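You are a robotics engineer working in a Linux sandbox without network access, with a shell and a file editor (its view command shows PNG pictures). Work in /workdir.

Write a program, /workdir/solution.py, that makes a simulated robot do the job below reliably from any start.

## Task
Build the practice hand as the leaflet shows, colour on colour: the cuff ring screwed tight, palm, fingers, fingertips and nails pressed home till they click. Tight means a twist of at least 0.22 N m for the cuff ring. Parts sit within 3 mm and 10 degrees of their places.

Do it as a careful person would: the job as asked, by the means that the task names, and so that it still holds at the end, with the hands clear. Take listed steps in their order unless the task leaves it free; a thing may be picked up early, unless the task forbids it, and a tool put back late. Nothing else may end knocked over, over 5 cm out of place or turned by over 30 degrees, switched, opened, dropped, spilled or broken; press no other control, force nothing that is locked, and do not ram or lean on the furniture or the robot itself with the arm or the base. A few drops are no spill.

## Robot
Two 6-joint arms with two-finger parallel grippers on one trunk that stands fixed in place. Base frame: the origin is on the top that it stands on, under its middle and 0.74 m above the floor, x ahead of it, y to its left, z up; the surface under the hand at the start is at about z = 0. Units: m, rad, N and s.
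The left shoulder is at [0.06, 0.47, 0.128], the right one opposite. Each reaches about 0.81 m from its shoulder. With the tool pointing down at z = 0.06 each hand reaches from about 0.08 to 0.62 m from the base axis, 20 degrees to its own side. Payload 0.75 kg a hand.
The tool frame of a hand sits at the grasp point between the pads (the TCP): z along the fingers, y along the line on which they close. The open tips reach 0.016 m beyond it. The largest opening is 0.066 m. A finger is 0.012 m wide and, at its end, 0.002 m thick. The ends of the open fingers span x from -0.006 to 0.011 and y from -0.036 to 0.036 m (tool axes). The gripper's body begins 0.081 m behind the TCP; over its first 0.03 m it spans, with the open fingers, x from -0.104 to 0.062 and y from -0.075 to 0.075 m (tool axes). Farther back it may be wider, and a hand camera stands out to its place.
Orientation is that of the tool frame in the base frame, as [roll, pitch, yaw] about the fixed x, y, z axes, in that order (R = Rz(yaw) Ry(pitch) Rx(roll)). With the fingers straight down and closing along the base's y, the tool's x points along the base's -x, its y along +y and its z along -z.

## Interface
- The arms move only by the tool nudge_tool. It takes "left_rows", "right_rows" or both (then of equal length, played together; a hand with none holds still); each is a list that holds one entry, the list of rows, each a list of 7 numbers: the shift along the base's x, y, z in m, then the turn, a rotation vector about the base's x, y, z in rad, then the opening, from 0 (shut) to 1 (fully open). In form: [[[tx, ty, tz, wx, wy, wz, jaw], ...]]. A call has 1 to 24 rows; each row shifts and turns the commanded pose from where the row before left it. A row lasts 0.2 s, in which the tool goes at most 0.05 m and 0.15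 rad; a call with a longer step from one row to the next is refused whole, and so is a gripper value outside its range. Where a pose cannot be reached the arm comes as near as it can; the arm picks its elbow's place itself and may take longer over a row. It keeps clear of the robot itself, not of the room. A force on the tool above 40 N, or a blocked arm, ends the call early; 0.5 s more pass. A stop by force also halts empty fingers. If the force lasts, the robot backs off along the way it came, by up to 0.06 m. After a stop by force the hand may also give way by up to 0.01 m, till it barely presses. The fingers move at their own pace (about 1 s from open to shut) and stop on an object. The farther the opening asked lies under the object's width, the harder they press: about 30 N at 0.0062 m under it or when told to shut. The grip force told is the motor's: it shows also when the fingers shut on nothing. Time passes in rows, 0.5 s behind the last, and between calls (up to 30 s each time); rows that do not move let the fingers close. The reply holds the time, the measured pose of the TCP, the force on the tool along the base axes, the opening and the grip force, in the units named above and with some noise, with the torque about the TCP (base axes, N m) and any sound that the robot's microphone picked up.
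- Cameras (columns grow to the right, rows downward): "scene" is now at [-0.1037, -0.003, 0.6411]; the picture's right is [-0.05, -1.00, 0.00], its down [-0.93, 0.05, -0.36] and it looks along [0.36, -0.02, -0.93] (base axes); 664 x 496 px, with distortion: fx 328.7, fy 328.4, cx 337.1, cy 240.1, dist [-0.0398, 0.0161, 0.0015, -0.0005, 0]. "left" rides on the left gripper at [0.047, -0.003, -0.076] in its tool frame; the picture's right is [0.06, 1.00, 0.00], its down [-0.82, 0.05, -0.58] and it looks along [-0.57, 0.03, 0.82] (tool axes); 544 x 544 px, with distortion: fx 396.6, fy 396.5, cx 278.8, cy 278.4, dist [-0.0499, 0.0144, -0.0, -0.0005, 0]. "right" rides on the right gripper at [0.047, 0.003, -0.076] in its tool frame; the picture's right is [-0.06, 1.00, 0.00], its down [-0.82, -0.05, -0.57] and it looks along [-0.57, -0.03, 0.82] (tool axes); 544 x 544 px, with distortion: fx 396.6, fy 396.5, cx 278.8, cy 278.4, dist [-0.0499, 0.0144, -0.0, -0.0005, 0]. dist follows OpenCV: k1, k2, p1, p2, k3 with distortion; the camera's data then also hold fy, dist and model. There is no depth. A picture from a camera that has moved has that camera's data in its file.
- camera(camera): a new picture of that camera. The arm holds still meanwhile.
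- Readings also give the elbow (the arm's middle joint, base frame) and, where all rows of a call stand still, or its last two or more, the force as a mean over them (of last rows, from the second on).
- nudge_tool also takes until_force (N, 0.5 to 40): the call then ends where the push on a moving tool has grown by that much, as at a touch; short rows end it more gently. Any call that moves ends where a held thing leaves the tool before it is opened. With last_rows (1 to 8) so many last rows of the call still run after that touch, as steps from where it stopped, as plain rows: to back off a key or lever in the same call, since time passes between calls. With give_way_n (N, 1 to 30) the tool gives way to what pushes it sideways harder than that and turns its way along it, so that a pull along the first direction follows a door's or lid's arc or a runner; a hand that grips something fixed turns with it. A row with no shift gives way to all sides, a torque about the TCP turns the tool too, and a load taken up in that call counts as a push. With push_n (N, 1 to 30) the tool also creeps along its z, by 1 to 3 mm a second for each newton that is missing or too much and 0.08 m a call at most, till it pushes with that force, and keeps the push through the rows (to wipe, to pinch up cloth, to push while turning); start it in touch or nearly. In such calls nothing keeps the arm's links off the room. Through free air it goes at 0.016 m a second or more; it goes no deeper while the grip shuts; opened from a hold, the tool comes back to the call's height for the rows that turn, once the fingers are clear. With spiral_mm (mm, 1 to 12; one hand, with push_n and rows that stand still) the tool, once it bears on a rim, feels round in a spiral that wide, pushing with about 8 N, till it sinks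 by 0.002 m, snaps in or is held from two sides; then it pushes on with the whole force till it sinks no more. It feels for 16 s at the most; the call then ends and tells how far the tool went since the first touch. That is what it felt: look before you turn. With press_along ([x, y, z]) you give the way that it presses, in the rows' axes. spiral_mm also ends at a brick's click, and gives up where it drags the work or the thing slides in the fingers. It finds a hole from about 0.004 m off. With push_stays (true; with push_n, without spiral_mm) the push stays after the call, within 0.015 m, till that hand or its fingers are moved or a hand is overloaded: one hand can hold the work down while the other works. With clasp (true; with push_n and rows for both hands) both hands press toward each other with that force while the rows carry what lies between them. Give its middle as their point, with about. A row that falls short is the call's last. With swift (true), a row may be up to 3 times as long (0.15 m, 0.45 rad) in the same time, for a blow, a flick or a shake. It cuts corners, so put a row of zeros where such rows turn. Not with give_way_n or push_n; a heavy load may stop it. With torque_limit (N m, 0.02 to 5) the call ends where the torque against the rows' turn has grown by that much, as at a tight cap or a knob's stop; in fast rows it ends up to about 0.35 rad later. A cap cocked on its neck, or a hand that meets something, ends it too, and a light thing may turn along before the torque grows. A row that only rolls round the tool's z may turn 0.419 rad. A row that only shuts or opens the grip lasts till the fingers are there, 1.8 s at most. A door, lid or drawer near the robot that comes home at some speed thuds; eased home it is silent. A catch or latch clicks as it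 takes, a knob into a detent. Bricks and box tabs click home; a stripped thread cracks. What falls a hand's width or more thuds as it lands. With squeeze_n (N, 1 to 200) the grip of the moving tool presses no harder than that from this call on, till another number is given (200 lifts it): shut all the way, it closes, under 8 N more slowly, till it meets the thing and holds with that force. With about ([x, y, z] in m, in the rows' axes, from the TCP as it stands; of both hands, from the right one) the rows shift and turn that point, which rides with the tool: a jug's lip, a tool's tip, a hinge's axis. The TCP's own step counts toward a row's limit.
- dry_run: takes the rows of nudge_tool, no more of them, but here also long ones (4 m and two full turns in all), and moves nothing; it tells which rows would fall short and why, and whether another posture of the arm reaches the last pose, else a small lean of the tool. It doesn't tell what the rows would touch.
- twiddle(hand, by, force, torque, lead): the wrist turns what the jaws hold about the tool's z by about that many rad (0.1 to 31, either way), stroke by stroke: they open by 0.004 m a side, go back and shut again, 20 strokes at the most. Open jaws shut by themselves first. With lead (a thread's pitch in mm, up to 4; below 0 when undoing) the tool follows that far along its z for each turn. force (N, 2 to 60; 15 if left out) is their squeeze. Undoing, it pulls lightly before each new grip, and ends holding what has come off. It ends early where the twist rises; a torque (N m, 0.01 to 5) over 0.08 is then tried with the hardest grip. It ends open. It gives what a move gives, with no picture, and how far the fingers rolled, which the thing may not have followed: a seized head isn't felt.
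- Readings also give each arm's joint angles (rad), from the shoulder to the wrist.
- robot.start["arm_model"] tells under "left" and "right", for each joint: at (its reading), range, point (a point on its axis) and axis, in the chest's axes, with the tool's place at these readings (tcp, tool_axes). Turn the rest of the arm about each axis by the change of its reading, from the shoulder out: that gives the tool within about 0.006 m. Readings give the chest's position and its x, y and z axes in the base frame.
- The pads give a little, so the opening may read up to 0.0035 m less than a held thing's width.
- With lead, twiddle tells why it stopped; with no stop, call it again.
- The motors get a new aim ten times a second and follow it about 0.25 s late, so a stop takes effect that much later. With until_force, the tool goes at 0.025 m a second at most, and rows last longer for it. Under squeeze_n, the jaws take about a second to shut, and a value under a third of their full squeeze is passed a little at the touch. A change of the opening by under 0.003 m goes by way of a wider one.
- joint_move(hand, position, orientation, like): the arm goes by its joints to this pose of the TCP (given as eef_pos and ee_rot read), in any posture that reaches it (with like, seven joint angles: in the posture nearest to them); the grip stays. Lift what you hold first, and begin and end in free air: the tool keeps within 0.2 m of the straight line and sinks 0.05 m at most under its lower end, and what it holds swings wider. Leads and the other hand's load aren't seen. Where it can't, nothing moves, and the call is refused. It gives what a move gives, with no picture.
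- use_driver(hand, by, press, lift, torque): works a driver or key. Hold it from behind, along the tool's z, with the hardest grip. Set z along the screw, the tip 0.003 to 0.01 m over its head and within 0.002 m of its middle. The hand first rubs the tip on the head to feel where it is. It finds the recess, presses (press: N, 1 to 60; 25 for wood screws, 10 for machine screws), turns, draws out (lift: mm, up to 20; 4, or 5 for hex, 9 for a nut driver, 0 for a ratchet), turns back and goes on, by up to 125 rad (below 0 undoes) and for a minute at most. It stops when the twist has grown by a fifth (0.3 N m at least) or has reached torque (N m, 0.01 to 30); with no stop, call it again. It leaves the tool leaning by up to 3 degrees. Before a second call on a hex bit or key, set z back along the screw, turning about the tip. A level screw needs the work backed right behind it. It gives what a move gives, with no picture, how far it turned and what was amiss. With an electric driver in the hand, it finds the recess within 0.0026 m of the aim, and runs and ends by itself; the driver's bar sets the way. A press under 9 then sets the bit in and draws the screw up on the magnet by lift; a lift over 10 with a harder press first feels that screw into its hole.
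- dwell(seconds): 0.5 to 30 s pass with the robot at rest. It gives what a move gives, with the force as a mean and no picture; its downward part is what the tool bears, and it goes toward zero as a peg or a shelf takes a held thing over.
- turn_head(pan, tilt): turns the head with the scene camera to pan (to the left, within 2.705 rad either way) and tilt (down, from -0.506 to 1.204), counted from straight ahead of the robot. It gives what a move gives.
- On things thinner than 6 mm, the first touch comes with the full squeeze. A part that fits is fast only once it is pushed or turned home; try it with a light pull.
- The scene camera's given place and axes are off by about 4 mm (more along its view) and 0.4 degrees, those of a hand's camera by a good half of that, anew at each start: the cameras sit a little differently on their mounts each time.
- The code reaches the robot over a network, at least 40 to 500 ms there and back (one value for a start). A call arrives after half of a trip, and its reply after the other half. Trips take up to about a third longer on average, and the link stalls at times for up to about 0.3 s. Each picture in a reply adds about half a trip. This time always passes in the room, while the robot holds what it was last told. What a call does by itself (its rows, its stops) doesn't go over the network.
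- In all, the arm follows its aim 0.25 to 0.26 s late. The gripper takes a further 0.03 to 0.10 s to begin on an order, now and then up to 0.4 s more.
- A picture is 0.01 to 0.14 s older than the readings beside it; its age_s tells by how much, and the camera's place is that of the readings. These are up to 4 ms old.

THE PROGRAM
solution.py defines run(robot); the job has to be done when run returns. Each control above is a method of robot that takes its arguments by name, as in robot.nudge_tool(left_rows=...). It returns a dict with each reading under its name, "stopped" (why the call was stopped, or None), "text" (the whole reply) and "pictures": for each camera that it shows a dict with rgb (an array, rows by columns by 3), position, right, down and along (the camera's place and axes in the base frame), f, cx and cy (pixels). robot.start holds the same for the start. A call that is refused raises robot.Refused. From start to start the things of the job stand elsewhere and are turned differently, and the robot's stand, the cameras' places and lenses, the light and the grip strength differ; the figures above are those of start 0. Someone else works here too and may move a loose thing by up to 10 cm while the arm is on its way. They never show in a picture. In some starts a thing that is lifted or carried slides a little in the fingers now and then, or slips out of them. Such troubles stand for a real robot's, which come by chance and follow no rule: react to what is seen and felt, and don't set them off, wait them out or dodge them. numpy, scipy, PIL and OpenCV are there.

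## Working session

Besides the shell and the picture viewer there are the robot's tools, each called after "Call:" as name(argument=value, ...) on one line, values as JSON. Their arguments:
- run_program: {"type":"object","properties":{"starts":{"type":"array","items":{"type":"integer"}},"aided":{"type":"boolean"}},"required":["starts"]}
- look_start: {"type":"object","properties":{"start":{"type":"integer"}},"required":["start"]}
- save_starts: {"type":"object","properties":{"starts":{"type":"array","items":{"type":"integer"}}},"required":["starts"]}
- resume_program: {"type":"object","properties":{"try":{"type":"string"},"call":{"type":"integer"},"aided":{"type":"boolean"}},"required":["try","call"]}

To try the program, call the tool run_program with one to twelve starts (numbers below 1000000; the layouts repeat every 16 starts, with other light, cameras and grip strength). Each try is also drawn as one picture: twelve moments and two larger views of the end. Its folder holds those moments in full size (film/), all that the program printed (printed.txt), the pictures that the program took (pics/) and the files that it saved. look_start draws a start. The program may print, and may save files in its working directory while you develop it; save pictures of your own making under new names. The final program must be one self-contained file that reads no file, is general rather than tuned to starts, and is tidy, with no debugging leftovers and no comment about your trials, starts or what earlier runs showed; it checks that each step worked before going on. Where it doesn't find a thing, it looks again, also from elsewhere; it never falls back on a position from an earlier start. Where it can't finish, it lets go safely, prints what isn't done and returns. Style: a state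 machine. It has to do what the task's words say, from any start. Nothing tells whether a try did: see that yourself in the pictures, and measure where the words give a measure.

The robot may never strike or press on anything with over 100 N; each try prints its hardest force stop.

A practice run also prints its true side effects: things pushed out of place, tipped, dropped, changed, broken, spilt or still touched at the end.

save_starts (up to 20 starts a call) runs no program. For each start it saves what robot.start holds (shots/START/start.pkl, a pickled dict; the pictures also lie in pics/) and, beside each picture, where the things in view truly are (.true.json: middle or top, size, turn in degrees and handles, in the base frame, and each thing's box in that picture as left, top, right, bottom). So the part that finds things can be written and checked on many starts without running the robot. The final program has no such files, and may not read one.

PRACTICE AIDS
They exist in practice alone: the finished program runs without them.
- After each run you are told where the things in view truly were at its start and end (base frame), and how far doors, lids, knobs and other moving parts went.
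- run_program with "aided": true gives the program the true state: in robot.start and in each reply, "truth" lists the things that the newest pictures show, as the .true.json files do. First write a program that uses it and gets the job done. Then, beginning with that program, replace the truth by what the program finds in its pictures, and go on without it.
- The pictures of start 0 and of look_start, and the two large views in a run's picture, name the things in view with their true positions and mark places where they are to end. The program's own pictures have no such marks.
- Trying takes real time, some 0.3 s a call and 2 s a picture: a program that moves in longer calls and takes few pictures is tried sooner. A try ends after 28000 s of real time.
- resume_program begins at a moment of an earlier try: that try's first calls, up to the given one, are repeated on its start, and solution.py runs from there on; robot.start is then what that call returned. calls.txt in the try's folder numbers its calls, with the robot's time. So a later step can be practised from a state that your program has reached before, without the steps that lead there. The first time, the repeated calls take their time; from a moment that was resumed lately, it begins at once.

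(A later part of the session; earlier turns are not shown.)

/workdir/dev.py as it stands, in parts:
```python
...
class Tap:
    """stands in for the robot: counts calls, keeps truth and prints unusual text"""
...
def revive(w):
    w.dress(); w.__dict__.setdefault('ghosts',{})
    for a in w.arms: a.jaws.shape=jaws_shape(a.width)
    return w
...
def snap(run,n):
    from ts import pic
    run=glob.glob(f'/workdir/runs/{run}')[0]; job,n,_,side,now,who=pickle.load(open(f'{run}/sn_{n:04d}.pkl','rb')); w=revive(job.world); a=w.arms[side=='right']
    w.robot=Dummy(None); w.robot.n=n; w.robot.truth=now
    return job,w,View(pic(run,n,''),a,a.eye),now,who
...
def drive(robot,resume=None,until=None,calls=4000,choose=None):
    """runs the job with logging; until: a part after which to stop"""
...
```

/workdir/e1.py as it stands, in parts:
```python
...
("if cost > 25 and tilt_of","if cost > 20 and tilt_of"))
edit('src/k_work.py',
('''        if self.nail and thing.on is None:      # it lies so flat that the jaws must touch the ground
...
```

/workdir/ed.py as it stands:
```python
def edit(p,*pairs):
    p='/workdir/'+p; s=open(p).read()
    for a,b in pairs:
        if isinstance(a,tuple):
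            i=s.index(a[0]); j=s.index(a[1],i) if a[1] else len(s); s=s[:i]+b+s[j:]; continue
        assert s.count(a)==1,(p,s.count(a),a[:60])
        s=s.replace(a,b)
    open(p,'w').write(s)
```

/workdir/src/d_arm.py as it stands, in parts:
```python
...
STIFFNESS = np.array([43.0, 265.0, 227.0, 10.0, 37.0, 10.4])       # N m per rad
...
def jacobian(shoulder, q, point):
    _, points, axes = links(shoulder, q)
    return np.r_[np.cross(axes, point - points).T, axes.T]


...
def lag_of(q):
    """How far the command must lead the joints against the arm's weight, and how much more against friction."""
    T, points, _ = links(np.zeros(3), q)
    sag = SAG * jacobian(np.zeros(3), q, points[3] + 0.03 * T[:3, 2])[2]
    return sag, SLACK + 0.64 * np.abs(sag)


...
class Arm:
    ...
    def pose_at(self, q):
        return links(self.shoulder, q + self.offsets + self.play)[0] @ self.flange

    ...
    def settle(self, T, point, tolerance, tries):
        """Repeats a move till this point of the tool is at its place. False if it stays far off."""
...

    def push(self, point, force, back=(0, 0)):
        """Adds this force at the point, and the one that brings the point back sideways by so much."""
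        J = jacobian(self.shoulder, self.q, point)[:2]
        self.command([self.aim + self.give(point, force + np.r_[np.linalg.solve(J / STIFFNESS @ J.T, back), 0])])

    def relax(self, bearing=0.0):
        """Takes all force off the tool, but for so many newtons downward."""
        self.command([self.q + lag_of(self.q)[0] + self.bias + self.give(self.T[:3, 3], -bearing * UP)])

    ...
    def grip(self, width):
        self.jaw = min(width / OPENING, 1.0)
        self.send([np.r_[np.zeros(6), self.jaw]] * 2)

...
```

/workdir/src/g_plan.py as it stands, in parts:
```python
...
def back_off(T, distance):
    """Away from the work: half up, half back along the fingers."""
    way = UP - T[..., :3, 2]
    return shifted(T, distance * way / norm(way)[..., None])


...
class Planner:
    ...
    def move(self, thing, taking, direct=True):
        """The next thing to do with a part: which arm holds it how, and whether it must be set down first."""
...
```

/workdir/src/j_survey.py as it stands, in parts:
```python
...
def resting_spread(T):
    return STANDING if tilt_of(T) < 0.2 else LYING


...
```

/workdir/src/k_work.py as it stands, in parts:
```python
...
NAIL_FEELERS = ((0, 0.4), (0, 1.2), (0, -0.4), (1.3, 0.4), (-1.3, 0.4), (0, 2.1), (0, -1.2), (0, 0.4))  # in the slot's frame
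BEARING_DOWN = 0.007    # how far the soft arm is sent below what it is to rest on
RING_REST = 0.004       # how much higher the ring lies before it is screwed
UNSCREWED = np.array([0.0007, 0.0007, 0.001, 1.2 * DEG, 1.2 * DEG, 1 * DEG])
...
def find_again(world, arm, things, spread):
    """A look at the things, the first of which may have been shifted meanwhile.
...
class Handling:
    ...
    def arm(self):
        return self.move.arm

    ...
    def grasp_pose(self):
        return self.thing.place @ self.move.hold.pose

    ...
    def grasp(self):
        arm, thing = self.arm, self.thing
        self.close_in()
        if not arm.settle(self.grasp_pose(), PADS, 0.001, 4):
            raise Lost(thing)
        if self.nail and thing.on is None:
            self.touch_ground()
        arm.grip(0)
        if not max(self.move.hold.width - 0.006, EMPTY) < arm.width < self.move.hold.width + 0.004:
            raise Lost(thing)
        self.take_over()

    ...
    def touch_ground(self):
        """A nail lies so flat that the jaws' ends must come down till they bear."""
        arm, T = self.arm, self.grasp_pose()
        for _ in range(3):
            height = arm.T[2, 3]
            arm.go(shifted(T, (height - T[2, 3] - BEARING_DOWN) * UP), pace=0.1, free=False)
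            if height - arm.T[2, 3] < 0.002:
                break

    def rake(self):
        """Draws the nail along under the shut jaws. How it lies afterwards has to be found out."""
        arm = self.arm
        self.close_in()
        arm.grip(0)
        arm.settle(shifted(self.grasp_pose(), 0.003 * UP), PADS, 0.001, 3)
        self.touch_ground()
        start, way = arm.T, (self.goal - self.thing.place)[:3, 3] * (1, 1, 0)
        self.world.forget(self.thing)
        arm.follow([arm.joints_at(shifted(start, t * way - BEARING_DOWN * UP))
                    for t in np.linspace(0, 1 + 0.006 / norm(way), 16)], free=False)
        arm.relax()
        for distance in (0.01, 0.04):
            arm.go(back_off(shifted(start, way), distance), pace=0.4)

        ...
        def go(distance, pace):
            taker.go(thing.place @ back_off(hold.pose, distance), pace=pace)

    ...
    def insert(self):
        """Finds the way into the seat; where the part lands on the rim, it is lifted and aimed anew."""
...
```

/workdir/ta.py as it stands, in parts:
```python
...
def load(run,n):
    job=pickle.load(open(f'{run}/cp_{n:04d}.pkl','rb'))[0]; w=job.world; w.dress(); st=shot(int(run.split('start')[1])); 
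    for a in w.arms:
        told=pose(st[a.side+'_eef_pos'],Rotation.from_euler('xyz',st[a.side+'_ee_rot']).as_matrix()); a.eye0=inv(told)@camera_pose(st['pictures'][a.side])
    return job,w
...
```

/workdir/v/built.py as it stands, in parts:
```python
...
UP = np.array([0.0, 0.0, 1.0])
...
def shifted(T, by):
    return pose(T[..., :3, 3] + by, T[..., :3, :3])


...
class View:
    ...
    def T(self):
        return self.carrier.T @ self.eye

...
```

View /workdir/v/m.png

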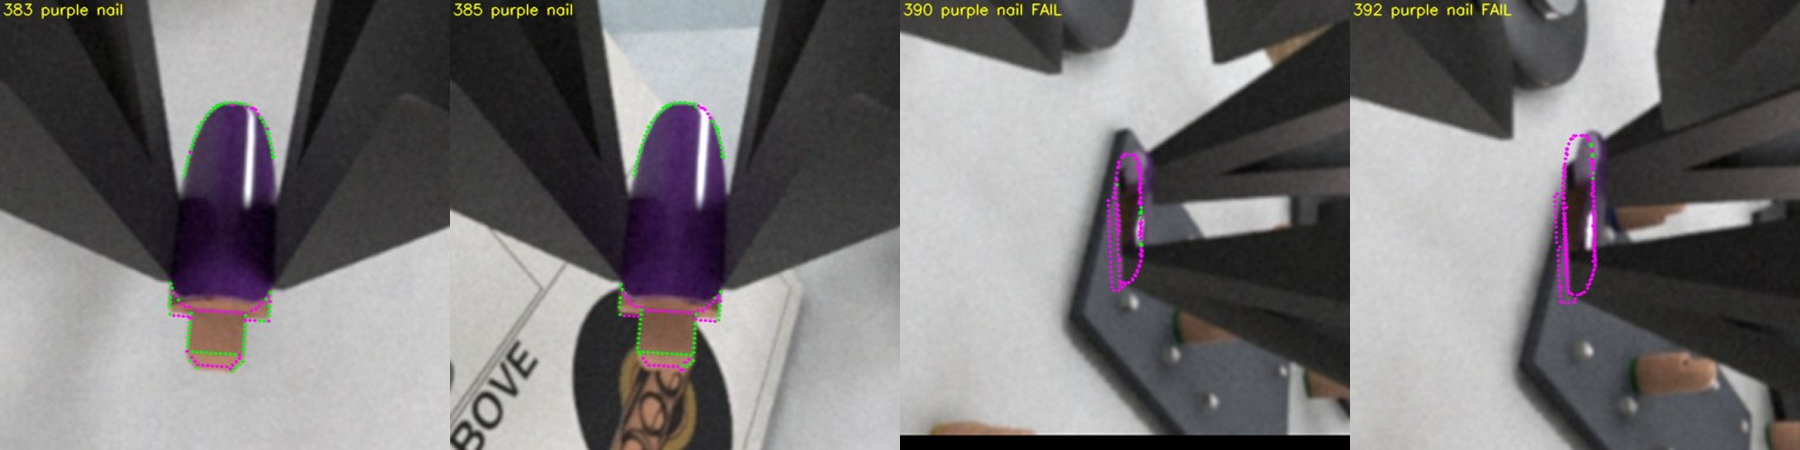

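```bash
cd /workdir; cat src/g_plan.py
```

```text
# ---------------------------------------------------------------- choosing holds, order and places

ENTRY = dict(wrist=0.012, ring=0.056, palm=0.013, finger=0.009, tip=0.009, nail=0.0064)  # length of the way in
HOVER = 0.011           # the height over the way in from which a part is aimed
PAD_MIDDLE = 0.0024
EYE = (0.047, 0.0, -0.076)      # about where a hand's camera sits in the tool's frame
BEARINGS = np.arange(36) * 10 * DEG
ROLL_HEIGHT = dict(base=0.0315, ring=0.0385)     # of the grasp point while the hand turns these

THIN = 0.003            # a nail between its flat sides
HANDOVER = 3.0          # what it costs to pass a nail from hand to hand
RAKING = 9.0            # and to draw it over the table

Hold = namedtuple("Hold", "pose width gape")
Move = namedtuple("Move", "cost arm hold on goal final")     # the goal is on that thing, that hand or the table
NO_MOVE = Move(np.inf, *[None] * 5)


def kind_of(name):
    return name.rpartition(" ")[2]


def relay_cost(name):
    """What it costs to set a part down and take it anew; a nail has to find a narrow slot for that."""
    return 7.0 if kind_of(name) == "nail" else 4.0


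def earlier_than(name):
    return PARTS[:PARTS.index(next(step for step in STEPS if name in step)[0])]


def leaning(bearing, lean):
    """The tool pointing down, then leant toward the bearing; the camera is below it for a lean above 0."""
    return rot_z(bearing) @ rot_y(-lean) @ DOWN


def hold_at(point, turn, depth):
    return pose(np.asarray(point) - turn @ (PAD_MIDDLE, 0, depth), turn)


def back_off(T, distance):
    """Away from the work: half up, half back along the fingers."""
    way = UP - T[..., :3, 2]
    return shifted(T, distance * way / norm(way)[..., None])


def grips_of(name):
    """Rows of: grip point, width, depth in the jaws (all mm), bearings allowed, and {lean: cost}.
    The steep holds are for parts that lie; the square ones only for dragging those or for handing them over."""
    kind, flat, edge, round_ = kind_of(name), (0, 18), (9, 27), range(36)
    upright = {-15: 1.2, 0: 0.4, 12: 0.05, 24: 0, 35: 0.3, 45: 0.9}
    steep, square = {-68: 2.0, -60: 2.2, 50: 2.0, 55: 1.8, 60: 1.8, 66: 2.2}, {-90: 3.0, 78: 3.0, 90: 3.0, 105: 3.3}
    if kind == "wrist":
        return [((0, 0, 27), 33, 6, flat, {0: 0.1, 12: 0, 24: 0.2, 35: 0.6, **steep, **square}),
                ((0, 0, 27), 40, 6, (7, 8, 9, 10, 11, 25, 26, 27, 28, 29), {12: 2.5, **steep, **square})]
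    if kind == "ring":
        return [((0, 0, 9), 57.6, 9.5, round_, {0: 0, 15: 1, 30: 1.5})]
    if kind == "palm":
        return [((2, 0, 78), 24, 6, flat, {-15: 0.8, 0: 0, 12: 0.05, 24: 0.3, 35: 0.8}),
                ((-9, -2, 103), 56.4, 11, edge, {**steep, 74: 2.4}),
                ((0.5, 0, 4), 43, 11, edge, {90: 3.0, 105: 3.0})]
    size = DIM[name]
    if kind == "finger":
        return [((0, 0, 18), 2 * size[0], 8, round_, upright),
                ((0.9 * size[2], 0, size[3] - 7), 2 * size[1], 11, round_, {**steep, **square})]
    if kind == "tip":
        return [((0, 0, 17), 2 * size[1], 8, round_, upright),
                ((0, 0, size[2] - 4), 2 * size[1], 11, round_, {**steep, **square})]
    slim = {-24: 7, -12: 6, 0: 3, 8: 0.5, 16: 0, 24: 0, 32: 0.3, 40: 1.2}
    return [((0, 1.5 - size[1], 26.5), THIN / MM, 8, flat, slim),
            ((0, -1.6, 8), size[0], 17, edge, {-102: 9, -90: 4.3, -78: 9, 78: 9, 90: 4, 102: 9})]


class Holds:
    """The ways to hold a part: the tool's poses in the part's frame."""

    def __init__(self, name):
        rows = [(point, width, depth, bearings, lean, cost)
                for point, width, depth, bearings, leans in grips_of(name) for lean, cost in leans.items()]
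        self.all_round = np.array([hold_at(np.array(point) * MM, leaning(BEARINGS, lean * DEG), depth * MM)
                                   for point, _, depth, _, lean, _ in rows])
        self.row, self.bearing = np.array([(r, b) for r, row in enumerate(rows) for b in row[3]]).T
        self.poses = self.all_round[self.row, self.bearing]
        self.row_width = np.array([row[1] for row in rows]) * MM
        self.width = self.row_width[self.row]
        self.lean, self.cost = np.array([row[4:] for row in rows], float)[self.row].T
        if kind_of(name) == "finger":       # jaws that close along a finger's bend tilt it
            self.cost = self.cost + 0.6 * np.abs(DIM[name][2] * np.sin(BEARINGS[self.bearing]))
        self.poor_view = np.select([np.abs(self.lean) > 75, self.lean >= 50, self.lean < -50], [np.inf, 4, 1.5], 0)

    def __getitem__(self, k):
        return Hold(self.poses[k], self.width[k], gape(self.width[k]))


holds_of = lru_cache(None)(Holds)


def gape(width):
    return np.minimum(width + 0.015, OPENING)


def loosened(width):
    return np.minimum(width + 0.008, OPENING)


def way_to_take(T):
    return [T, back_off(T, 0.025), back_off(T, 0.055), shifted(T, 0.03 * UP)]


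def way_to_seat(T, kind):
    above = shifted(T, (ENTRY[kind] + HOVER) * UP)
    return [T, above, back_off(above, 0.02), back_off(T, 0.035)]


@lru_cache(None)
def goal_of(name):
    """A part's place in the base's frame."""
    if name == "base":
        return np.eye(4)
    parent, T = seat_of(name)
    return goal_of(parent) @ T


@lru_cache(None)
def crowding(name, other):
    """The room that each hold on a part leaves to another part of the hand, on the way to its seat."""
    holds = holds_of(name)
    if other == seat_of(name)[0] and kind_of(name) == "nail":
        return np.full(len(holds.poses), PLENTY)
    blocks = Obstacles(blocks_of(shape_of(other), goal_of(other)))
    return np.min([blocks.hand_room(T, [holds.width, loosened(holds.width)])
                   for T in way_to_seat(goal_of(name) @ holds.poses, kind_of(name))[::3]], 0)


@lru_cache(None)
def hiding(name, other):
    """What it costs each hold on a part that another part of the hand hides it while it is aimed."""
    target = goal_of(name)[:3, 3] + HOVER * UP
    eyes = carry(shifted(goal_of(name) @ holds_of(name).poses, (ENTRY[kind_of(name)] + HOVER) * UP), [EYE])[:, 0]
    sights = np.linspace(target, eyes, 20, axis=1)[:, 1:]
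    blocks = Obstacles(blocks_of(shape_of(other), goal_of(other)))
    return 2.5 * (blocks.room(sights, 0.001) < 0) * (other != seat_of(name)[0])


def over_axis(arm, point, roll=0.0):
    """The tool pointing down with the last joint's axis through this point."""
    turn = leaning(heading(point - arm.shoulder) - roll, 0)
    return pose(point + turn @ (arm.flange[:3, 3] * (1, 1, 0)), turn)


class Planner:
    """Costs are arrays over arms and holds; an infinite one rules a way out."""

    def __init__(self, world):
        self.world, self.failures = world, []

    def space(self, arm, gone, more=()):
        return Space(self.world, arm, [thing for thing in self.world.things.values() if thing.name in gone], more)

    def grudge(self, name, arm):
        """What speaks against each hold on the part, because one like it has failed."""
        poses = holds_of(name).poses
        return sum(2.5 * np.exp(-((poses - move.hold.pose)[:, :3, :3] ** 2).sum((1, 2)) / 0.3)
                   for failed, move in self.failures if failed == name and move.arm is arm)

    def pegs(self, thing):
        """For a lying nail the jaws go deeper than its hold says; as much taller are the pegs on the boards."""
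        boards = [board for board in self.world.things.values() if board.kind == "board"]
        return [(shifted(T, 0.005 * UP), half + 0.002, radius) for board in boards
                for T, half, radius in blocks_of(board.shape, board.place)[1:] if thing.kind == "nail" and thing.on is None]

    def taking(self, thing, gone=(), more=()):
        holds, costs = holds_of(thing.name), []
        T = thing.place @ holds.poses
        downward = T[:, 2, 2] < -np.cos(50 * DEG) if tilt_of(thing.place) > 1 else np.ones(len(T), bool)
        for arm in self.world.arms:
            cost, width = np.full(len(T), np.inf), holds.width[downward]
            space = self.space(arm, [thing.name, *gone], [*more, *self.pegs(thing)])
            cost[downward] = space.strain(way_to_take(T[downward]), [width, gape(width)])
            costs.append(cost + holds.cost + self.grudge(thing.name, arm))
        return np.array(costs)

    @staticmethod
    def reaching(name, base, spaces, wanted):
        """The cost of bringing a part to its seat, with the wanted holds."""
        holds = holds_of(name)
        wanted = wanted & np.isfinite(holds.poor_view)
        costs, width = np.full((2, len(wanted)), np.inf), holds.width[wanted]
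        way = way_to_seat(base @ goal_of(name) @ holds.poses[wanted], kind_of(name))
        for cost, space in zip(costs, spaces):
            cost[wanted] = space.strain(way, [width, loosened(width)]) if wanted.any() else np.inf
        return costs + holds.poor_view

    @staticmethod
    def any_spin(name, costs):
        """The ring may go on turned any way: for each hold, the cheapest one that differs only by a spin."""
        holds, best = holds_of(name), np.indices(costs.shape)[1]
        for row in np.unique(holds.row) if name == "ring" else ():
            alike = np.flatnonzero(holds.row == row)
            best[:, alike] = alike[costs[:, alike].argmin(1), None]
        return np.take_along_axis(costs, best, 1), best

    def seating(self, thing):
        parent = seat_of(thing.name)[0]
        spaces = [self.space(arm, [thing.name] + [parent] * (thing.kind == "nail")) for arm in self.world.arms]
        hidden = np.max([hiding(thing.name, other) for other in [parent, *filter(self.world.is_seated, PARTS)]
                         if other != thing.name], 0)
        return hidden + self.reaching(thing.name, self.world["base"].place, spaces, crowding(thing.name, parent) > TIGHTEST)

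    def rolling(self, name, base):
        """The arm that can turn the base or the ring farthest at one go, and the ends of its stroke."""
        strokes = [(arm, self.space(arm, ["base", "wrist", "ring"]).free_roll(
            over_axis(arm, base[:3, 3] * (1, 1, 0) + ROLL_HEIGHT[name] * UP))) for arm in self.world.arms]
        return max(((arm, ends) for arm, ends in strokes if ends is not None), default=None,
                   key=lambda stroke: np.ptp(stroke[1][:, 5]) + min(leeway(stroke[1].mean(0)), 0.3) - 0.3 * is_parked(stroke[0]))

    def stances(self, thing):
        """Places to stand a part, and the turns that it may have at each."""
        if thing.kind != "nail":
            return self.free_spots(thing, norm(thing.shape.points[:, :2]).max()), np.ones(36, bool)
        nails = [t.place[:3, 3] for t in self.world.things.values() if t.kind == "nail" and t is not thing]
        slots = [self.world["nail board"].place @ slot_of(k) for k in range(5)]
        return [T for T in slots if all(norm(nail - T[:3, 3]) > 0.03 for nail in nails)], np.arange(36) % 18 == 0

    def free_spots(self, thing, radius):
        world = self.world
        others = [t for t in world.things.values() if t is not thing]
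        grid = np.array([(x, y, 0.012) for x in np.arange(0.05, 0.46, 0.015) for y in np.arange(-0.36, 0.37, 0.015)])
        grid = grid[[cv2.pointPolygonTest(world.table, (x, y), True) > 0.01 for x, y, _ in grid]]
        blocks = furniture(world)[1:] + world.strangers + [b for t in others for b in blocks_of(t.shape, t.place)]
        room = Obstacles(blocks).room(grid[:, None], radius, 0.05)
        spots, merit = [], np.where(room > 0.012, room - 0.03 * np.abs(grid[:, 1]), -1)
        while merit.max() > -1 and len(spots) < 20:
            spots.append(grid[merit.argmax()] * (1, 1, 0))
            merit[norm(grid - spots[-1]) < 0.06] = -1
        return [pose(spot) for spot in spots]

    def standing(self, thing, spots, turns):
        """The cost of holding the part at each stance, over arms, holds, spots and turns."""
        holds = holds_of(thing.name)
        around = (holds.bearing[:, None] + np.arange(36)) % 36
        wanted = np.zeros(holds.all_round.shape[:2], bool)
        usable = np.isfinite(holds.poor_view)
        wanted[holds.row[usable, None], around[usable][:, turns]] = True
        T = np.array(spots)[:, None] @ holds.all_round[wanted]
        width = holds.row_width[np.nonzero(wanted)[0]]
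        costs = np.full((2, len(spots)) + wanted.shape, np.inf)
        for cost, arm in zip(costs, self.world.arms):
            space = self.space(arm, [thing.name] + ["nail board"] * (thing.kind == "nail"))
            cost[:, wanted] = space.strain(way_to_take(T)[::2], [gape(width)])
        return np.where(turns, costs[:, :, holds.row[:, None], around], np.inf).transpose(0, 2, 1, 3)

    def holding(self, thing):
        """In place of the cost of taking a part: the hold that it is in, which costs nothing."""
        costs = np.full((2, len(holds_of(thing.name).poses)), np.inf)
        unlike = ((holds_of(thing.name).poses - inv(thing.T))[:, :3] * (1, 1, 1, 10)) ** 2
        costs[self.world.arms.index(thing.on), unlike.sum((1, 2)).argmin()] = 0
        return costs

    def lying(self, thing, spots, onward):
        """The part laid down at each spot in every direction, what each arm and hold pays for being there,
        and what it costs to go on from there."""
        holds, turns = holds_of(thing.name), rot_z(BEARINGS[::3]) @ thing.place[:3, :3]
        heights = np.array([ground_under(self.world, spot) for spot in spots]) - (thing.shape.points @ turns[0, 2]).min()
        lies = pose((spots[:, None] - turns @ thing.shape.middle) * (1, 1, 0) + heights[:, None, None] * UP, turns)
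        downward = np.flatnonzero((thing.place @ holds.poses)[:, 2, 2] < -np.cos(50 * DEG))
        costs = np.full(lies.shape[:2] + onward.shape, np.inf)
        for a, arm in enumerate(self.world.arms):
            costs[..., a, downward] = self.space(arm, [thing.name], self.pegs(thing)).strain(
                way_to_take(lies[:, :, None] @ holds.poses[downward])[::2], [gape(holds.width[downward])])
        return lies, costs, (costs + holds.cost + onward).min((2, 3))

    def dragging(self, thing, taking, onward):
        """A lying part that no hand can stand up where it is, is first laid down somewhere better."""
        spots = self.free_spots(thing, norm(thing.shape.high - thing.shape.middle))[:20 if thing.kind == "nail" else 8]
        if not spots:
            return NO_MOVE
        lies, costs, rest = self.lying(thing, np.array(spots)[:, :3, 3], onward)
        costs = relay_cost(thing.name) + taking + costs + rest[..., None, None]
        spot, turn, a, k = np.unravel_index(costs.argmin(), costs.shape)
        return Move(costs.min(), self.world.arms[a], holds_of(thing.name)[k], None, lies[spot, turn], False)

    def raking(self, thing, onward):
        """A nail that lies too close to something is drawn into the open, under the end of the shut jaws."""
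        world, place = self.world, thing.place
        top = np.r_[carry(place, (0, 0, 0.007))[:2], carry(place, thing.shape.points)[:, 2].max()]
        ways = np.array([far * level(a) for a in BEARINGS[::2] for far in (0.035, 0.07, 0.11, 0.16)])
        track = top + 0.004 * UP + np.linspace(0.012, norm(ways) + 0.015, 30).T[..., None] * (ways / norm(ways)[:, None])[:, None]
        on_table = [cv2.pointPolygonTest(world.table, tuple(top[:2] + way[:2]), False) > 0 for way in ways]
        ways = ways[(self.space(world.arms[0], [thing.name], self.pegs(thing)).room(track, 0.008) > 0) & on_table]
        if not len(ways):
            return NO_MOVE
        steps = np.array([ground_under(world, top + way) != ground_under(world, top) for way in ways])
        rest = np.minimum(self.lying(thing, top + ways, onward)[2], 30).mean(1) + 15 * norm(ways) + 5 * steps
        bearing, lean, roll = (DEG * a.ravel() for a in np.meshgrid(range(0, 360, 20), (5, 20, 35, 50), range(0, 360, 90)))
        turn = leaning(bearing, lean) @ rot_z(roll)
        end = (PAD_MIDDLE, 0, 0.0156) - np.clip(6 * turn[:, 2], -1, 1) * (0.005, 0.0018, 0)
        start, best = pose(top - np.einsum("kij,kj->ki", turn, end), turn), NO_MOVE
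        for arm in world.arms:
            space = self.space(arm, [thing.name])
            coming = RAKING + 2 * lean + space.strain([back_off(start, far) for far in (0.025, 0.055)], [0.02])
            for k in np.argsort(rest)[:12]:
                costs = coming + rest[k] + space.strain([shifted(start, t * ways[k]) for t in np.linspace(0, 1, 5)], [0])
                if costs.min() < best.cost:
                    hold = Hold(inv(place) @ start[costs.argmin()], 0, 0.02)
                    best = Move(costs.min(), arm, hold, None, shifted(place, ways[k]), False)
        return best

    def move(self, thing, taking, direct=True):
        """The next thing to do with a part: which arm holds it how, and whether it must be set down first."""
        world, holds, price = self.world, holds_of(thing.name), relay_cost(thing.name)
        seating, alike = self.any_spin(thing.name, self.seating(thing))
        onward, relay = seating, np.full(seating.shape + (1, 1), np.inf)
        if not direct or (taking + seating).min() > price + taking.min() + seating.min():
            spots, turns = self.stances(thing)
            standing = self.standing(thing, spots, turns) if spots else relay
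            for _ in range(2):
                relay = price + standing + np.minimum((standing + (holds.cost + onward)[..., None, None]).min((0, 1)), 100)
                onward = np.minimum(seating, relay.min((2, 3)))
        if not direct:
            onward, seating = relay.min((2, 3)), seating + np.inf
        passed_to, taken = np.isinf(holds.poor_view) & (direct and thing.kind == "nail"), (holds.cost + onward)[::-1]
        onward = np.where(passed_to, HANDOVER + taken.min(1)[:, None], onward)
        a, k = np.unravel_index((taking + onward).argmin(), taking.shape)
        cost, arm = taking[a, k] + onward[a, k], world.arms[a]
        if cost > 20 and tilt_of(thing.place) > 1:
            rake = self.raking(thing, onward) if thing.kind == "nail" and thing.on is None else NO_MOVE
            detour = min(self.dragging(thing, taking, onward), rake, key=lambda move: move.cost)
            if detour.cost < cost:
                return detour
        if passed_to[k]:
            return Move(cost, arm, holds[k], world.arms[1 - a], inv(holds.poses[taken[a].argmin()]), False)
        if onward[a, k] == seating[a, k]:
            parent, T = seat_of(thing.name)
            return Move(cost, arm, holds[k], world[parent], T @ holds.poses[alike[a, k]] @ inv(holds.poses[k]), True)
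        spot, turn = np.unravel_index(relay[a, k].argmin(), relay.shape[2:])
        T = spots[spot] @ pose(turn=rot_z(BEARINGS[turn]))
        on = world["nail board"] if thing.kind == "nail" else None
        return Move(cost, arm, holds[k], on, T if on is None else inv(on.place) @ T, False)

    def meeting(self, thing, move):
        """The tool's pose at which a held part is offered to the other hand."""
        giver, taker, hold = move.arm, move.on, inv(move.goal)
        across = heading(taker.shoulder - giver.shoulder)
        bearing, lean, roll = (DEG * a.ravel() for a in np.meshgrid((-30, 0, 30), (30, 45, 60), np.arange(0, 360, 20)))
        points = np.stack(np.meshgrid((0.16, 0.24, 0.32, 0.4), (-0.08, 0, 0.08), (0.1, 0.17, 0.24, 0.32)), -1)
        offers = pose(points.reshape(-1, 1, 3), leaning(across + bearing, lean) @ rot_z(roll)).reshape(-1, 4, 4)
        offers = offers[(offers @ thing.T @ hold)[:, :3, 2] @ level(across) < -0.4]
        costs = 4 * offers[:, 2, 3]
        for arm, way in ((giver, [offers, offers @ pose(-0.08 * UP)]),
                         (taker, [offers @ thing.T @ back_off(hold, distance) for distance in (0, 0.1)])):
            unusual = norm(np.nan_to_num(arm.joints_at(way[0]) - PARKED)[:, 3:5])
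            costs += self.space(arm, [thing.name]).strain(way, [OPENING]) + unusual
        if np.isinf(costs.min()):
            raise Unreachable("the hands have no room to meet")
        return offers[costs.argmin()]

    def shedding(self, thing, move):
        """The last resort for a held part: the upright hand leaves it on a free spot, just as it hangs in the jaws."""
        turns = leaning(BEARINGS, 0) @ thing.T[:3, :3]
        low = (thing.shape.points @ turns[0, 2]).min()
        goals = pose(np.reshape(self.free_spots(thing, 0.03), (-1, 1, 4, 4))[..., :3, 3] - low * UP, turns)
        costs = self.space(move.arm, [thing.name]).strain(way_to_take(shifted(goals @ inv(thing.T), 0.01 * UP)), [OPENING])
        costs += 0.2 * np.arange(len(goals))[:, None]
        if np.isinf(costs).all():
            raise Unreachable("there is no place for it")
        return move._replace(on=None, goal=goals.reshape(-1, 4, 4)[costs.argmin()], final=False)

    def pressing(self, thing):
        """The move that takes hold of a part where it is seated."""
        holds, costs = holds_of(thing.name), self.seating(thing)
        a, k = np.unravel_index((costs + holds.cost).argmin(), costs.shape)
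        return Move(costs[a, k], self.world.arms[a], holds[k], thing.on, seat_of(thing.name)[1], True)

    def fetching(self, name, base=None):
        """The cost of getting a part into each hold, with a rough price for going by way of the table.
        With the base's pose, the hand as it is built by then stands in the way."""
        if name not in self.world.things:
            return np.tile(holds_of(name).cost, (2, 1))
        built = [] if base is None else [block for part in earlier_than(name)
                                         for block in blocks_of(shape_of(part), base @ goal_of(part))]
        taking = self.taking(self.world[name], earlier_than(name), built)
        detour = np.minimum(taking.min(1), 8) + relay_cost(name) + 1
        detour = detour[:, None] + 30 * np.isinf(taking).all(1)[:, None] if kind_of(name) == "nail" else detour.min()
        return np.minimum(taking, detour + holds_of(name).cost)

    def order(self, names, base, fetching):
        """The cost and the order of one step's parts, found by taking the hand apart again."""
        step = next(step for step in STEPS if names[0] in step)
        there = ["base"] + earlier_than(names[0]) + [name for name in step if name not in names]
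        spaces = [self.space(arm, PARTS + ["base"]) for arm in self.world.arms]

        def bother(name, before):
            others = there + [other for other in before if other != name]
            return (pinch(np.min([crowding(name, other) for other in others], 0))
                    + np.max([hiding(name, other) for other in others], 0))

        ways = {name: fetching[name] + self.any_spin(name, self.reaching(name, base, spaces, bother(name, []) < np.inf))[0]
                for name in names}

        def cost(name, before):
            return min((ways[name] + bother(name, before)).min(), 100)

        left, order, total = list(names), [], 0.0
        while left:
            last = min(left, key=lambda name: cost(name, left) - cost(name, []))
            total += cost(last, left)
            left.remove(last)
            order.insert(0, last)
        return total, order

    def place_for_base(self):
        """How the base should be turned for all that is to come; it is shifted only where turning does not do."""
        world, now = self.world, self.world["base"].place
        fetching, turns = {name: self.fetching(name) for name in PARTS}, wrap(np.arange(24) * 15 * DEG)

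        def cost(base):
            stroke = self.rolling("ring", base)
            fetching.update({name: self.fetching(name, base) for name in STEPS[-1]})
            return ((100 if stroke is None else 6 / np.ptp(stroke[1][:, 5]))
                    + sum(self.order(step, base, fetching)[0] for step in STEPS))

        def best_at(spot):
            poses = pose(spot, rot_z(turns) @ now[:3, :3])
            costs = np.array([cost(base) for base in poses])
            brink = np.clip(np.maximum(np.roll(costs, 1), np.roll(costs, -1)) - costs, 0, 15)
            costs += 0.3 * brink + 0.7 * (turns != 0) + np.abs(turns) / 4
            return costs.min(), poses[costs.argmin()]

        least, best = best_at(now[:3, 3])
        if least < 60:
            return best
        blocks = furniture(world)[1:] + world.strangers + [
            b for t in world.things.values() if t.name != "base" for b in blocks_of(t.shape, t.place)]
        spots = world.base_home + 0.036 * np.array([level(a) for a in np.arange(8) * 45 * DEG])
        room = Obstacles(blocks).room(np.linspace(now[:3, 3], spots, 4, axis=1)[:, 1:] + 0.008 * UP, DIM["base"][0] * MM)
        spot = min([now[:3, 3], *spots[room > 0.01]], key=lambda spot: cost(pose(spot, best[:3, :3])))
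        return min((least, best), best_at(spot), key=lambda option: option[0])[1]
```

```bash
cd /workdir; grep -h -B4 -A1 "stopped in" runs/038_start11/log.txt | grep -v "^--" | cut -c1-200 | head -70; grep -n "" runs/038_start11/calls.txt | sed -n 38,50p | cut -c1-300
```

```text
  look 163 r ok |green nail m0.76 n98 d[0.0, -0.1, -0.5, -0.7, 0.8, -0.1]
    grip 166 w0.0 f26
    settle 169 [-0.3, -0.9, -1.2]
    touch_ground [-0.8, -2.1, 6.2, -0.4, 0.2, 0.3] low -3.9
   [173 nudge_tool] stopped in row 5 (right hand): the force on the tool passed its limit at 43 N (the readings are from after the stop); RESET
the green nail 4: the right arm was stopped: stopped in row 5 (right hand): the force on the tool passed its limit at 43 N (the readings are from after the stop); the commanded pose is now the measure
#173 RECOVER the green nail 4 
#261 GRASP the green nail 6 
  look 263 l ok |green nail m0.69 n109 d[-0.1, -0.1, 0.0, -0.1, 0.2, -0.0]
    settle 266 [0.1, 0.2, 0.1]
    touch_ground [0.9, -0.0, 4.5, 0.5, 0.1, -0.0] low -0.2
   [269 nudge_tool] stopped in row 1 (left hand): the force on the tool passed its limit at 45 N (the readings are from after the stop); RESET
the green nail 6: the left arm was stopped: stopped in row 1 (left hand): the force on the tool passed its limit at 45 N (the readings are from after the stop); the commanded pose is now the measured 
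#269 RECOVER the green nail 6 
#279 GRASP the green nail 7 
  look 281 l ok |green nail m0.61 n114 d[0.3, -0.3, -0.3, -0.3, -0.1, 0.1]
    settle 284 [-0.4, 0.1, -0.3]
    touch_ground [0.2, -0.1, 3.5, 0.2, -0.2, 0.1] low 0.1
   [287 nudge_tool] stopped in row 1 (left hand): the force on the tool passed its limit at 47 N (the readings are from after the stop); RESET
the green nail 7: the left arm was stopped: stopped in row 1 (left hand): the force on the tool passed its limit at 47 N (the readings are from after the stop); the commanded pose is now the measured 
#287 RECOVER the green nail 7 
  look 296 l ok |green nail m0.65 n91 d[0.0, -0.0, -0.1, 0.3, -0.6, -0.0]
#296 GRASP the green nail 8 
  look 298 l ok |green nail m0.62 n108 d[-0.0, -0.2, -0.1, 0.4, -0.8, -0.0]
    settle 301 [0.3, 0.8, 0.1]
   [303 nudge_tool] stopped in row 2 (left hand): the force on the tool passed its limit at 45 N (the readings are from after the stop); RESET
the green nail 8: the left arm was stopped: stopped in row 2 (left hand): the force on the tool passed its limit at 45 N (the readings are from after the stop); the commanded pose is now the measured 
#303 RECOVER the green nail 8 
#312 GRASP the green nail 9 
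  look 314 l ok |green nail m0.70 n113 d[-0.1, 0.2, -0.1, 0.4, -0.1, -0.0]
    settle 318 [-0.2, 0.7, -0.8]
    touch_ground [-0.7, 0.6, 4.4, 0.4, 0.1, -0.1] low -0.2
   [321 nudge_tool] stopped in row 1 (left hand): the force on the tool passed its limit at 43 N (the readings are from after the stop); RESET
the green nail 9: the left arm was stopped: stopped in row 1 (left hand): the force on the tool passed its limit at 43 N (the readings are from after the stop); the commanded pose is now the measured 
#321 RECOVER the green nail 9 
#443 GRASP the blue nail 13 
  look 445 r ok |blue nail m0.74 n114 d[0.3, -0.7, -0.3, -0.2, 0.2, -0.0]
    settle 448 [0.0, 0.7, -0.5]
    touch_ground [-0.6, -1.0, 2.8, -0.2, 0.0, 0.2] low -0.5
   [451 nudge_tool] stopped in row 1 (right hand): the force on the tool passed its limit at 57 N (the readings are from after the stop); RESET
the blue nail 13: the right arm was stopped: stopped in row 1 (right hand): the force on the tool passed its limit at 57 N (the readings are from after the stop); the commanded pose is now the measure
#451 RECOVER the blue nail 13 
#459 GRASP the blue nail 14 
  look 461 r ok |blue nail m0.75 n107 d[-0.4, -0.4, -0.0, -0.2, 0.1, 0.1]
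    settle 464 [0.0, 0.0, -0.2]
    touch_ground [-0.7, -1.1, 3.7, -0.2, 0.1, 0.1] low -0.9
   [467 nudge_tool] stopped in row 1 (right hand): the force on the tool passed its limit at 40 N (the readings are from after the stop); RESET
the blue nail 14: the right arm was stopped: stopped in row 1 (right hand): the force on the tool passed its limit at 40 N (the readings are from after the stop); the commanded pose is now the measure
#467 RECOVER the blue nail 14 
#495 GRASP the blue nail 16 
  look 497 r ok |blue nail m0.68 n107 d[-0.4, -0.3, -0.0, -0.1, 0.4, -0.1]
    settle 500 [0.3, 0.5, 0.6]
    touch_ground [-0.1, -1.2, 4.0, -0.1, 0.2, 0.0] low -0.8
   [503 nudge_tool] stopped in row 1 (right hand): the force on the tool passed its limit at 46 N (the readings are from after the stop); RESET
the blue nail 16: the right arm was stopped: stopped in row 1 (right hand): the force on the tool passed its limit at 46 N (the readings are from after the stop); the commanded pose is now the measure
#503 RECOVER the blue nail 16 
38:38 97.4 s nudge_tool
39:39 97.5 s camera
40:40 102.1 s nudge_tool
41:41 102.3 s camera
42:42 109.3 s nudge_tool
43:43 111.0 s nudge_tool
44:44 111.1 s camera
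45:45 114.5 s nudge_tool
46:46 114.7 s camera
47:47 118.2 s nudge_tool
48:48 118.3 s camera
49:49 123.8 s nudge_tool
50:50 123.9 s camera
```

```bash
cd /workdir; cp -r src old/src_0725; cat > /tmp/e.py <<'E'
import sys; sys.path.insert(0,'/workdir')
from ed import edit
edit('src/k_work.py',
("BEARING_DOWN = 0.007    # how far the soft arm is sent below what it is to rest on\n","BEARING = 8.0           # N with which the jaws' ends feel for the table\n"),
("""            self.touch_ground()
        arm.grip(0)
""","""            self.touch_ground()
            arm.relax(BEARING / 2)
        arm.grip(0)
"""),
("""        arm, T = self.arm, self.grasp_pose()
        for _ in range(3):
            height = arm.T[2, 3]
            arm.go(shifted(T, (height - T[2, 3] - BEARING_DOWN) * UP), pace=0.1, free=False)
            if height - arm.T[2, 3] < 0.002:
                break
""","""        arm, T, depth = self.arm, self.grasp_pose(), self.arm.sinking(BEARING)
        for _ in range(int(0.012 / depth) + 2):
            height = arm.T[2, 3]
            arm.go(shifted(T, (height - T[2, 3] - depth) * UP), pace=0.1, free=False)
            if height - arm.T[2, 3] < 0.3 * depth:
                break
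"""),
("t * way - BEARING_DOWN * UP","t * way - arm.sinking(BEARING) * UP"))
edit('src/d_arm.py',
("    def push(self, point, force, back=(0, 0)):",'''    def sinking(self, force):
        """How far the tool must be sent below what it rests on, to bear down with so many newtons at least."""
        J = jacobian(self.shoulder, self.q, self.T[:3, 3])[2]
        return min(0.0015 + force * J / STIFFNESS @ J, 0.009)

    def push(self, point, force, back=(0, 0)):'''))
E
python3 /tmp/e.py; cat > solution.py <<'E'
import sys; sys.path.insert(0,'/workdir')
import dev
def run(robot): dev.drive(robot,calls=1400)
E
python3 build.py; python3 - <<'E'
import sys; sys.path.insert(0,'/workdir')
from dev import *
for run,n in (('038_start11',263),('038_start11',445),('038_start5',176),('038_start5',430),('038_start7',335)):
    job,w,v,now,who=snap(run,n)
    a=v.carrier; print(a.T[:3,3],a.sinking(8)*1e3)
E
```

```text
undefined set()
unused {None, 'turn_base', 'recover', 'ready', 'survey', '__getitem__', 'finish', 'inspect', 'choose'}
set only {'force'}
attrs? set()
3243 lines; long: 5
[0.11 0.23 0.05] 5.4458404920203645
[ 0.14 -0.24  0.04] 5.688883627622253
[ 0.06 -0.24  0.05] 4.930416728036411
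[ 0.4  -0.04  0.04] 9.0
[ 0.11 -0.11  0.05] 7.7049695016691375
```

```bash
cd /workdir; cat > ex_probe.py <<'E'
import dev
from dev import *
def go(robot):
    job,n,truth,side,now,who=pickle.load(open('/workdir/runs/038_start11/sn_0263.pkl','rb')); w=job.world; r=Tap(robot); r.n=n
    for x in [w,w.head]+w.arms: x.robot=r
    revive(w); h=job.handling; a=h.arm
    call0=Arm.call
    def call(s,tool,**k):
        call0(s,tool,**k); print('   ',r.n,'z %.1f'%(s.T[2,3]*1e3),'cmd %.1f'%((s.pose_at(s.aim-lag_of(s.aim)[0])[2,3])*1e3),'F',s.force.round(),'w %.1f'%(s.width*1e3))
    Arm.call=call
    for mode in ('old','new','new','light','old'):
        print('MODE',mode)
        try:
            a.go(back_off(h.grasp_pose(),0.025),jaw=h.move.hold.gape/OPENING); find_again(w,a,[h.thing],resting_spread(h.thing.T)/4)
            for d in (.012,.004): a.go(back_off(h.grasp_pose(),d),pace=.4)
            a.settle(h.grasp_pose(),PADS,.001,4); print(' probe')
            s0=Arm.sinking
            if mode=='old': Arm.sinking=lambda s,f:.007
            if mode=='light': Arm.sinking=lambda s,f:.004
            try: h.touch_ground()
            finally: Arm.sinking=s0
            if mode!='old': print(' relax'); a.relax(4)
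            print(' grip'); a.grip(0); a.relax(); a.grip(h.move.hold.gape); a.go(back_off(a.T,.012),pace=.4)
        except Trouble as e: print(e); a.grip(h.move.hold.gape); a.go(back_off(a.T,.012),pace=.4)
E
cat > solution.py <<'E'
import sys; sys.path.insert(0,'/workdir')
import ex_probe
def run(robot): ex_probe.go(robot)
E
```

```text
(no output)
```

Call:
resume_program(try="038_start11", call=263, aided=true)

```text
start 11: the program ran to its end; ended at 510 s after 62 calls; force stops 2, the hardest at 50 N; side effects: none; picture: runs/039_start11/film.png
truly, at the start (base frame, m): practice hand base middle [0.21, -0.086, 0.019], turned -89.0 degrees; wrist piece middle [0.084, 0.143, 0.025], turned 101.0 degrees; cuff ring middle [0.111, -0.294, 0.008], turned -179.0 degrees; palm piece middle [0.406, -0.345, 0.013], turned -137.0 degrees; red-banded finger middle [0.322, -0.143, 0.019], turned -125.0 degrees; red-banded fingertip middle [0.421, 0.235, 0.018], turned 45.0 degrees; red nail tip middle [0.244, -0.317, 0.03], turned -93.0 degrees; yellow-banded finger middle [0.414, 0.294, 0.025], turned -93.0 degrees; yellow-banded fingertip middle [0.367, 0.04, 0.02], turned 71.0 degrees; yellow nail tip middle [0.239, -0.413, 0.03], turned -93.0 degrees; green-banded finger middle [0.153, 0.019, 0.027], turned 98.0 degrees; green-banded fingertip middle [0.177, 0.116, 0.032], turned 38.0 degrees; green nail tip middle [0.247, -0.269, 0.03], turned -93.0 degrees; blue-banded finger middle [0.287, 0.31, 0.036], turned -164.0 degrees; blue-banded fingertip middle [0.089, -0.027, 0.021], turned 5.0 degrees; blue nail tip middle [0.25, -0.221, 0.03], turned -93.0 degrees
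truly, at the end (base frame, m): practice hand base middle [0.21, -0.086, 0.019], turned -89.0 degrees; wrist piece middle [0.084, 0.143, 0.025], turned 101.0 degrees; cuff ring middle [0.111, -0.294, 0.008], turned -179.0 degrees; palm piece middle [0.406, -0.345, 0.013], turned -137.0 degrees; red-banded finger middle [0.322, -0.143, 0.019], turned -125.0 degrees; red-banded fingertip middle [0.421, 0.235, 0.018], turned 45.0 degrees; red nail tip middle [0.239, -0.321, 0.03], turned -91.0 degrees; yellow-banded finger middle [0.414, 0.294, 0.025], turned -93.0 degrees; yellow-banded fingertip middle [0.367, 0.04, 0.02], turned 71.0 degrees; yellow nail tip middle [0.238, -0.417, 0.03], turned -91.0 degrees; green-banded finger middle [0.153, 0.019, 0.027], turned 98.0 degrees; green-banded fingertip middle [0.177, 0.116, 0.032], turned 38.0 degrees; green nail tip middle [0.111, 0.239, 0.003], turned 35.0 degrees; blue-banded finger middle [0.287, 0.31, 0.036], turned -164.0 degrees; blue-banded fingertip middle [0.089, -0.027, 0.021], turned 5.0 degrees; blue nail tip middle [0.242, -0.225, 0.03], turned -90.0 degrees
4.] w 29.6
MODE new
    278 z 44.1 cmd 49.4 F [ 1.  0. -3.] w 29.6
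    280 z 33.3 cmd 31.1 F [-1. -2.  2.] w 29.6
    281 z 26.1 cmd 23.2 F [ 0. -1.  2.] w 29.6
    282 z 21.1 cmd 19.0 F [-1. -1.  2.] w 29.6
 probe
    283 z 16.6 cmd 14.0 F [1. 1. 2.] w 29.6
    284 z 16.4 cmd 9.6 F [-4.  7. 24.] w 29.3
 relax
    285 z 16.3 cmd 15.3 F [ 0. -3.  2.] w 29.3
 grip
    286 z 16.2 cmd 15.3 F [ 1. -1.  0.] w 13.6
    287 z 16.0 cmd 16.8 F [ 0. -0. -0.] w 13.6
    288 z 16.1 cmd 16.8 F [ 1. -1. -0.] w 29.6
    289 z 27.0 cmd 31.5 F [-0.  1. -4.] w 29.6
MODE new
    290 z 46.3 cmd 50.0 F [ 0.  1. -3.] w 29.6
    292 z 34.5 cmd 30.9 F [ 1. -1.  2.] w 29.6
    293 z 26.4 cmd 22.6 F [ 0. -1.  2.] w 29.6
    294 z 21.9 cmd 18.3 F [ 0. -2.  1.] w 29.6
    295 z 21.3 cmd 21.3 F [ 1. -4. -1.] w 29.6
 probe
    296 z 16.2 cmd 13.4 F [-1.  2.  8.] w 29.6
    297 z 16.2 cmd 8.4 F [-3.  8. 29.] w 29.6
 relax
    298 z 16.2 cmd 14.3 F [-0. -0.  6.] w 29.3
 grip
    299 z 16.3 cmd 14.3 F [-1. -0.  1.] w 13.6
    300 z 16.2 cmd 16.0 F [-0.  1.  2.] w 13.6
    301 z 16.3 cmd 16.0 F [-1.  0.  1.] w 29.6
    302 z 28.2 cmd 30.8 F [ 0.  1. -5.] w 29.6
MODE light
    303 z 45.5 cmd 48.7 F [-0. -0. -3.] w 29.6
    305 z 33.3 cmd 30.0 F [ 1. -0.  2.] w 29.6
    306 z 24.4 cmd 22.0 F [ 1. -1.  2.] w 29.6
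    307 z 21.3 cmd 18.2 F [-0. -0.  2.] w 29.6
 probe
    308 z 17.3 cmd 14.5 F [-1. -1.  3.] w 29.6
    309 z 16.2 cmd 10.6 F [-1.  4. 20.] w 29.6
 relax
    310 z 16.2 cmd 14.4 F [-1.  2.  9.] w 29.6
 grip
    311 z 15.7 cmd 14.4 F [ 0. -0.  2.] w 13.3
    312 z 15.9 cmd 15.6 F [1. 1. 1.] w 13.3
    313 z 16.3 cmd 15.6 F [0. 1. 0.] w 30.4
    314 z 26.9 cmd 31.0 F [-0.  0. -3.] w 30.4
MODE old
    315 z 44.7 cmd 49.0 F [ 1.  0. -3.] w 30.4
    317 z 33.4 cmd 30.4 F [1. 0. 3.] w 30.4
    318 z 25.1 cmd 22.4 F [2. 0. 2.] w 30.4
    319 z 20.4 cmd 18.4 F [ 0. -2.  3.] w 30.4
    320 z 20.4 cmd 21.7 F [-0.  0. -3.] w 30.4
 probe
    321 z 16.2 cmd 11.3 F [ 0.  1. 11.] w 30.4
    322 z 16.1 cmd 7.1 F [-3.  5. 33.] w 30.4
 grip
   [323 nudge_tool] stopped in row 1 (left hand): the force on the tool passed its limit at 50 N (the readings are from after the stop); RESET
    323 z 15.9 cmd 7.1 F [-2. -2.  2.] w 18.6
the left arm was stopped: stopped in row 1 (left hand): the force on the tool passed its limit at 50 N (the readings are from after the stop); the commanded pose is now the measured one
    324 z 16.3 cmd 12.0 F [-1. -2.  1.] w 29.6
    325 z 31.1 cmd 31.7 F [-0.  0. -3.] w 29.9
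```

```bash
cd /workdir; sed -i 's/^BEARING = 8.0 /BEARING = 6.0 /' src/k_work.py; cat > solution.py <<'E'
import sys; sys.path.insert(0,'/workdir')
import dev
def run(robot): dev.drive(robot,calls=1400)
E
```

```text
(no output)
```

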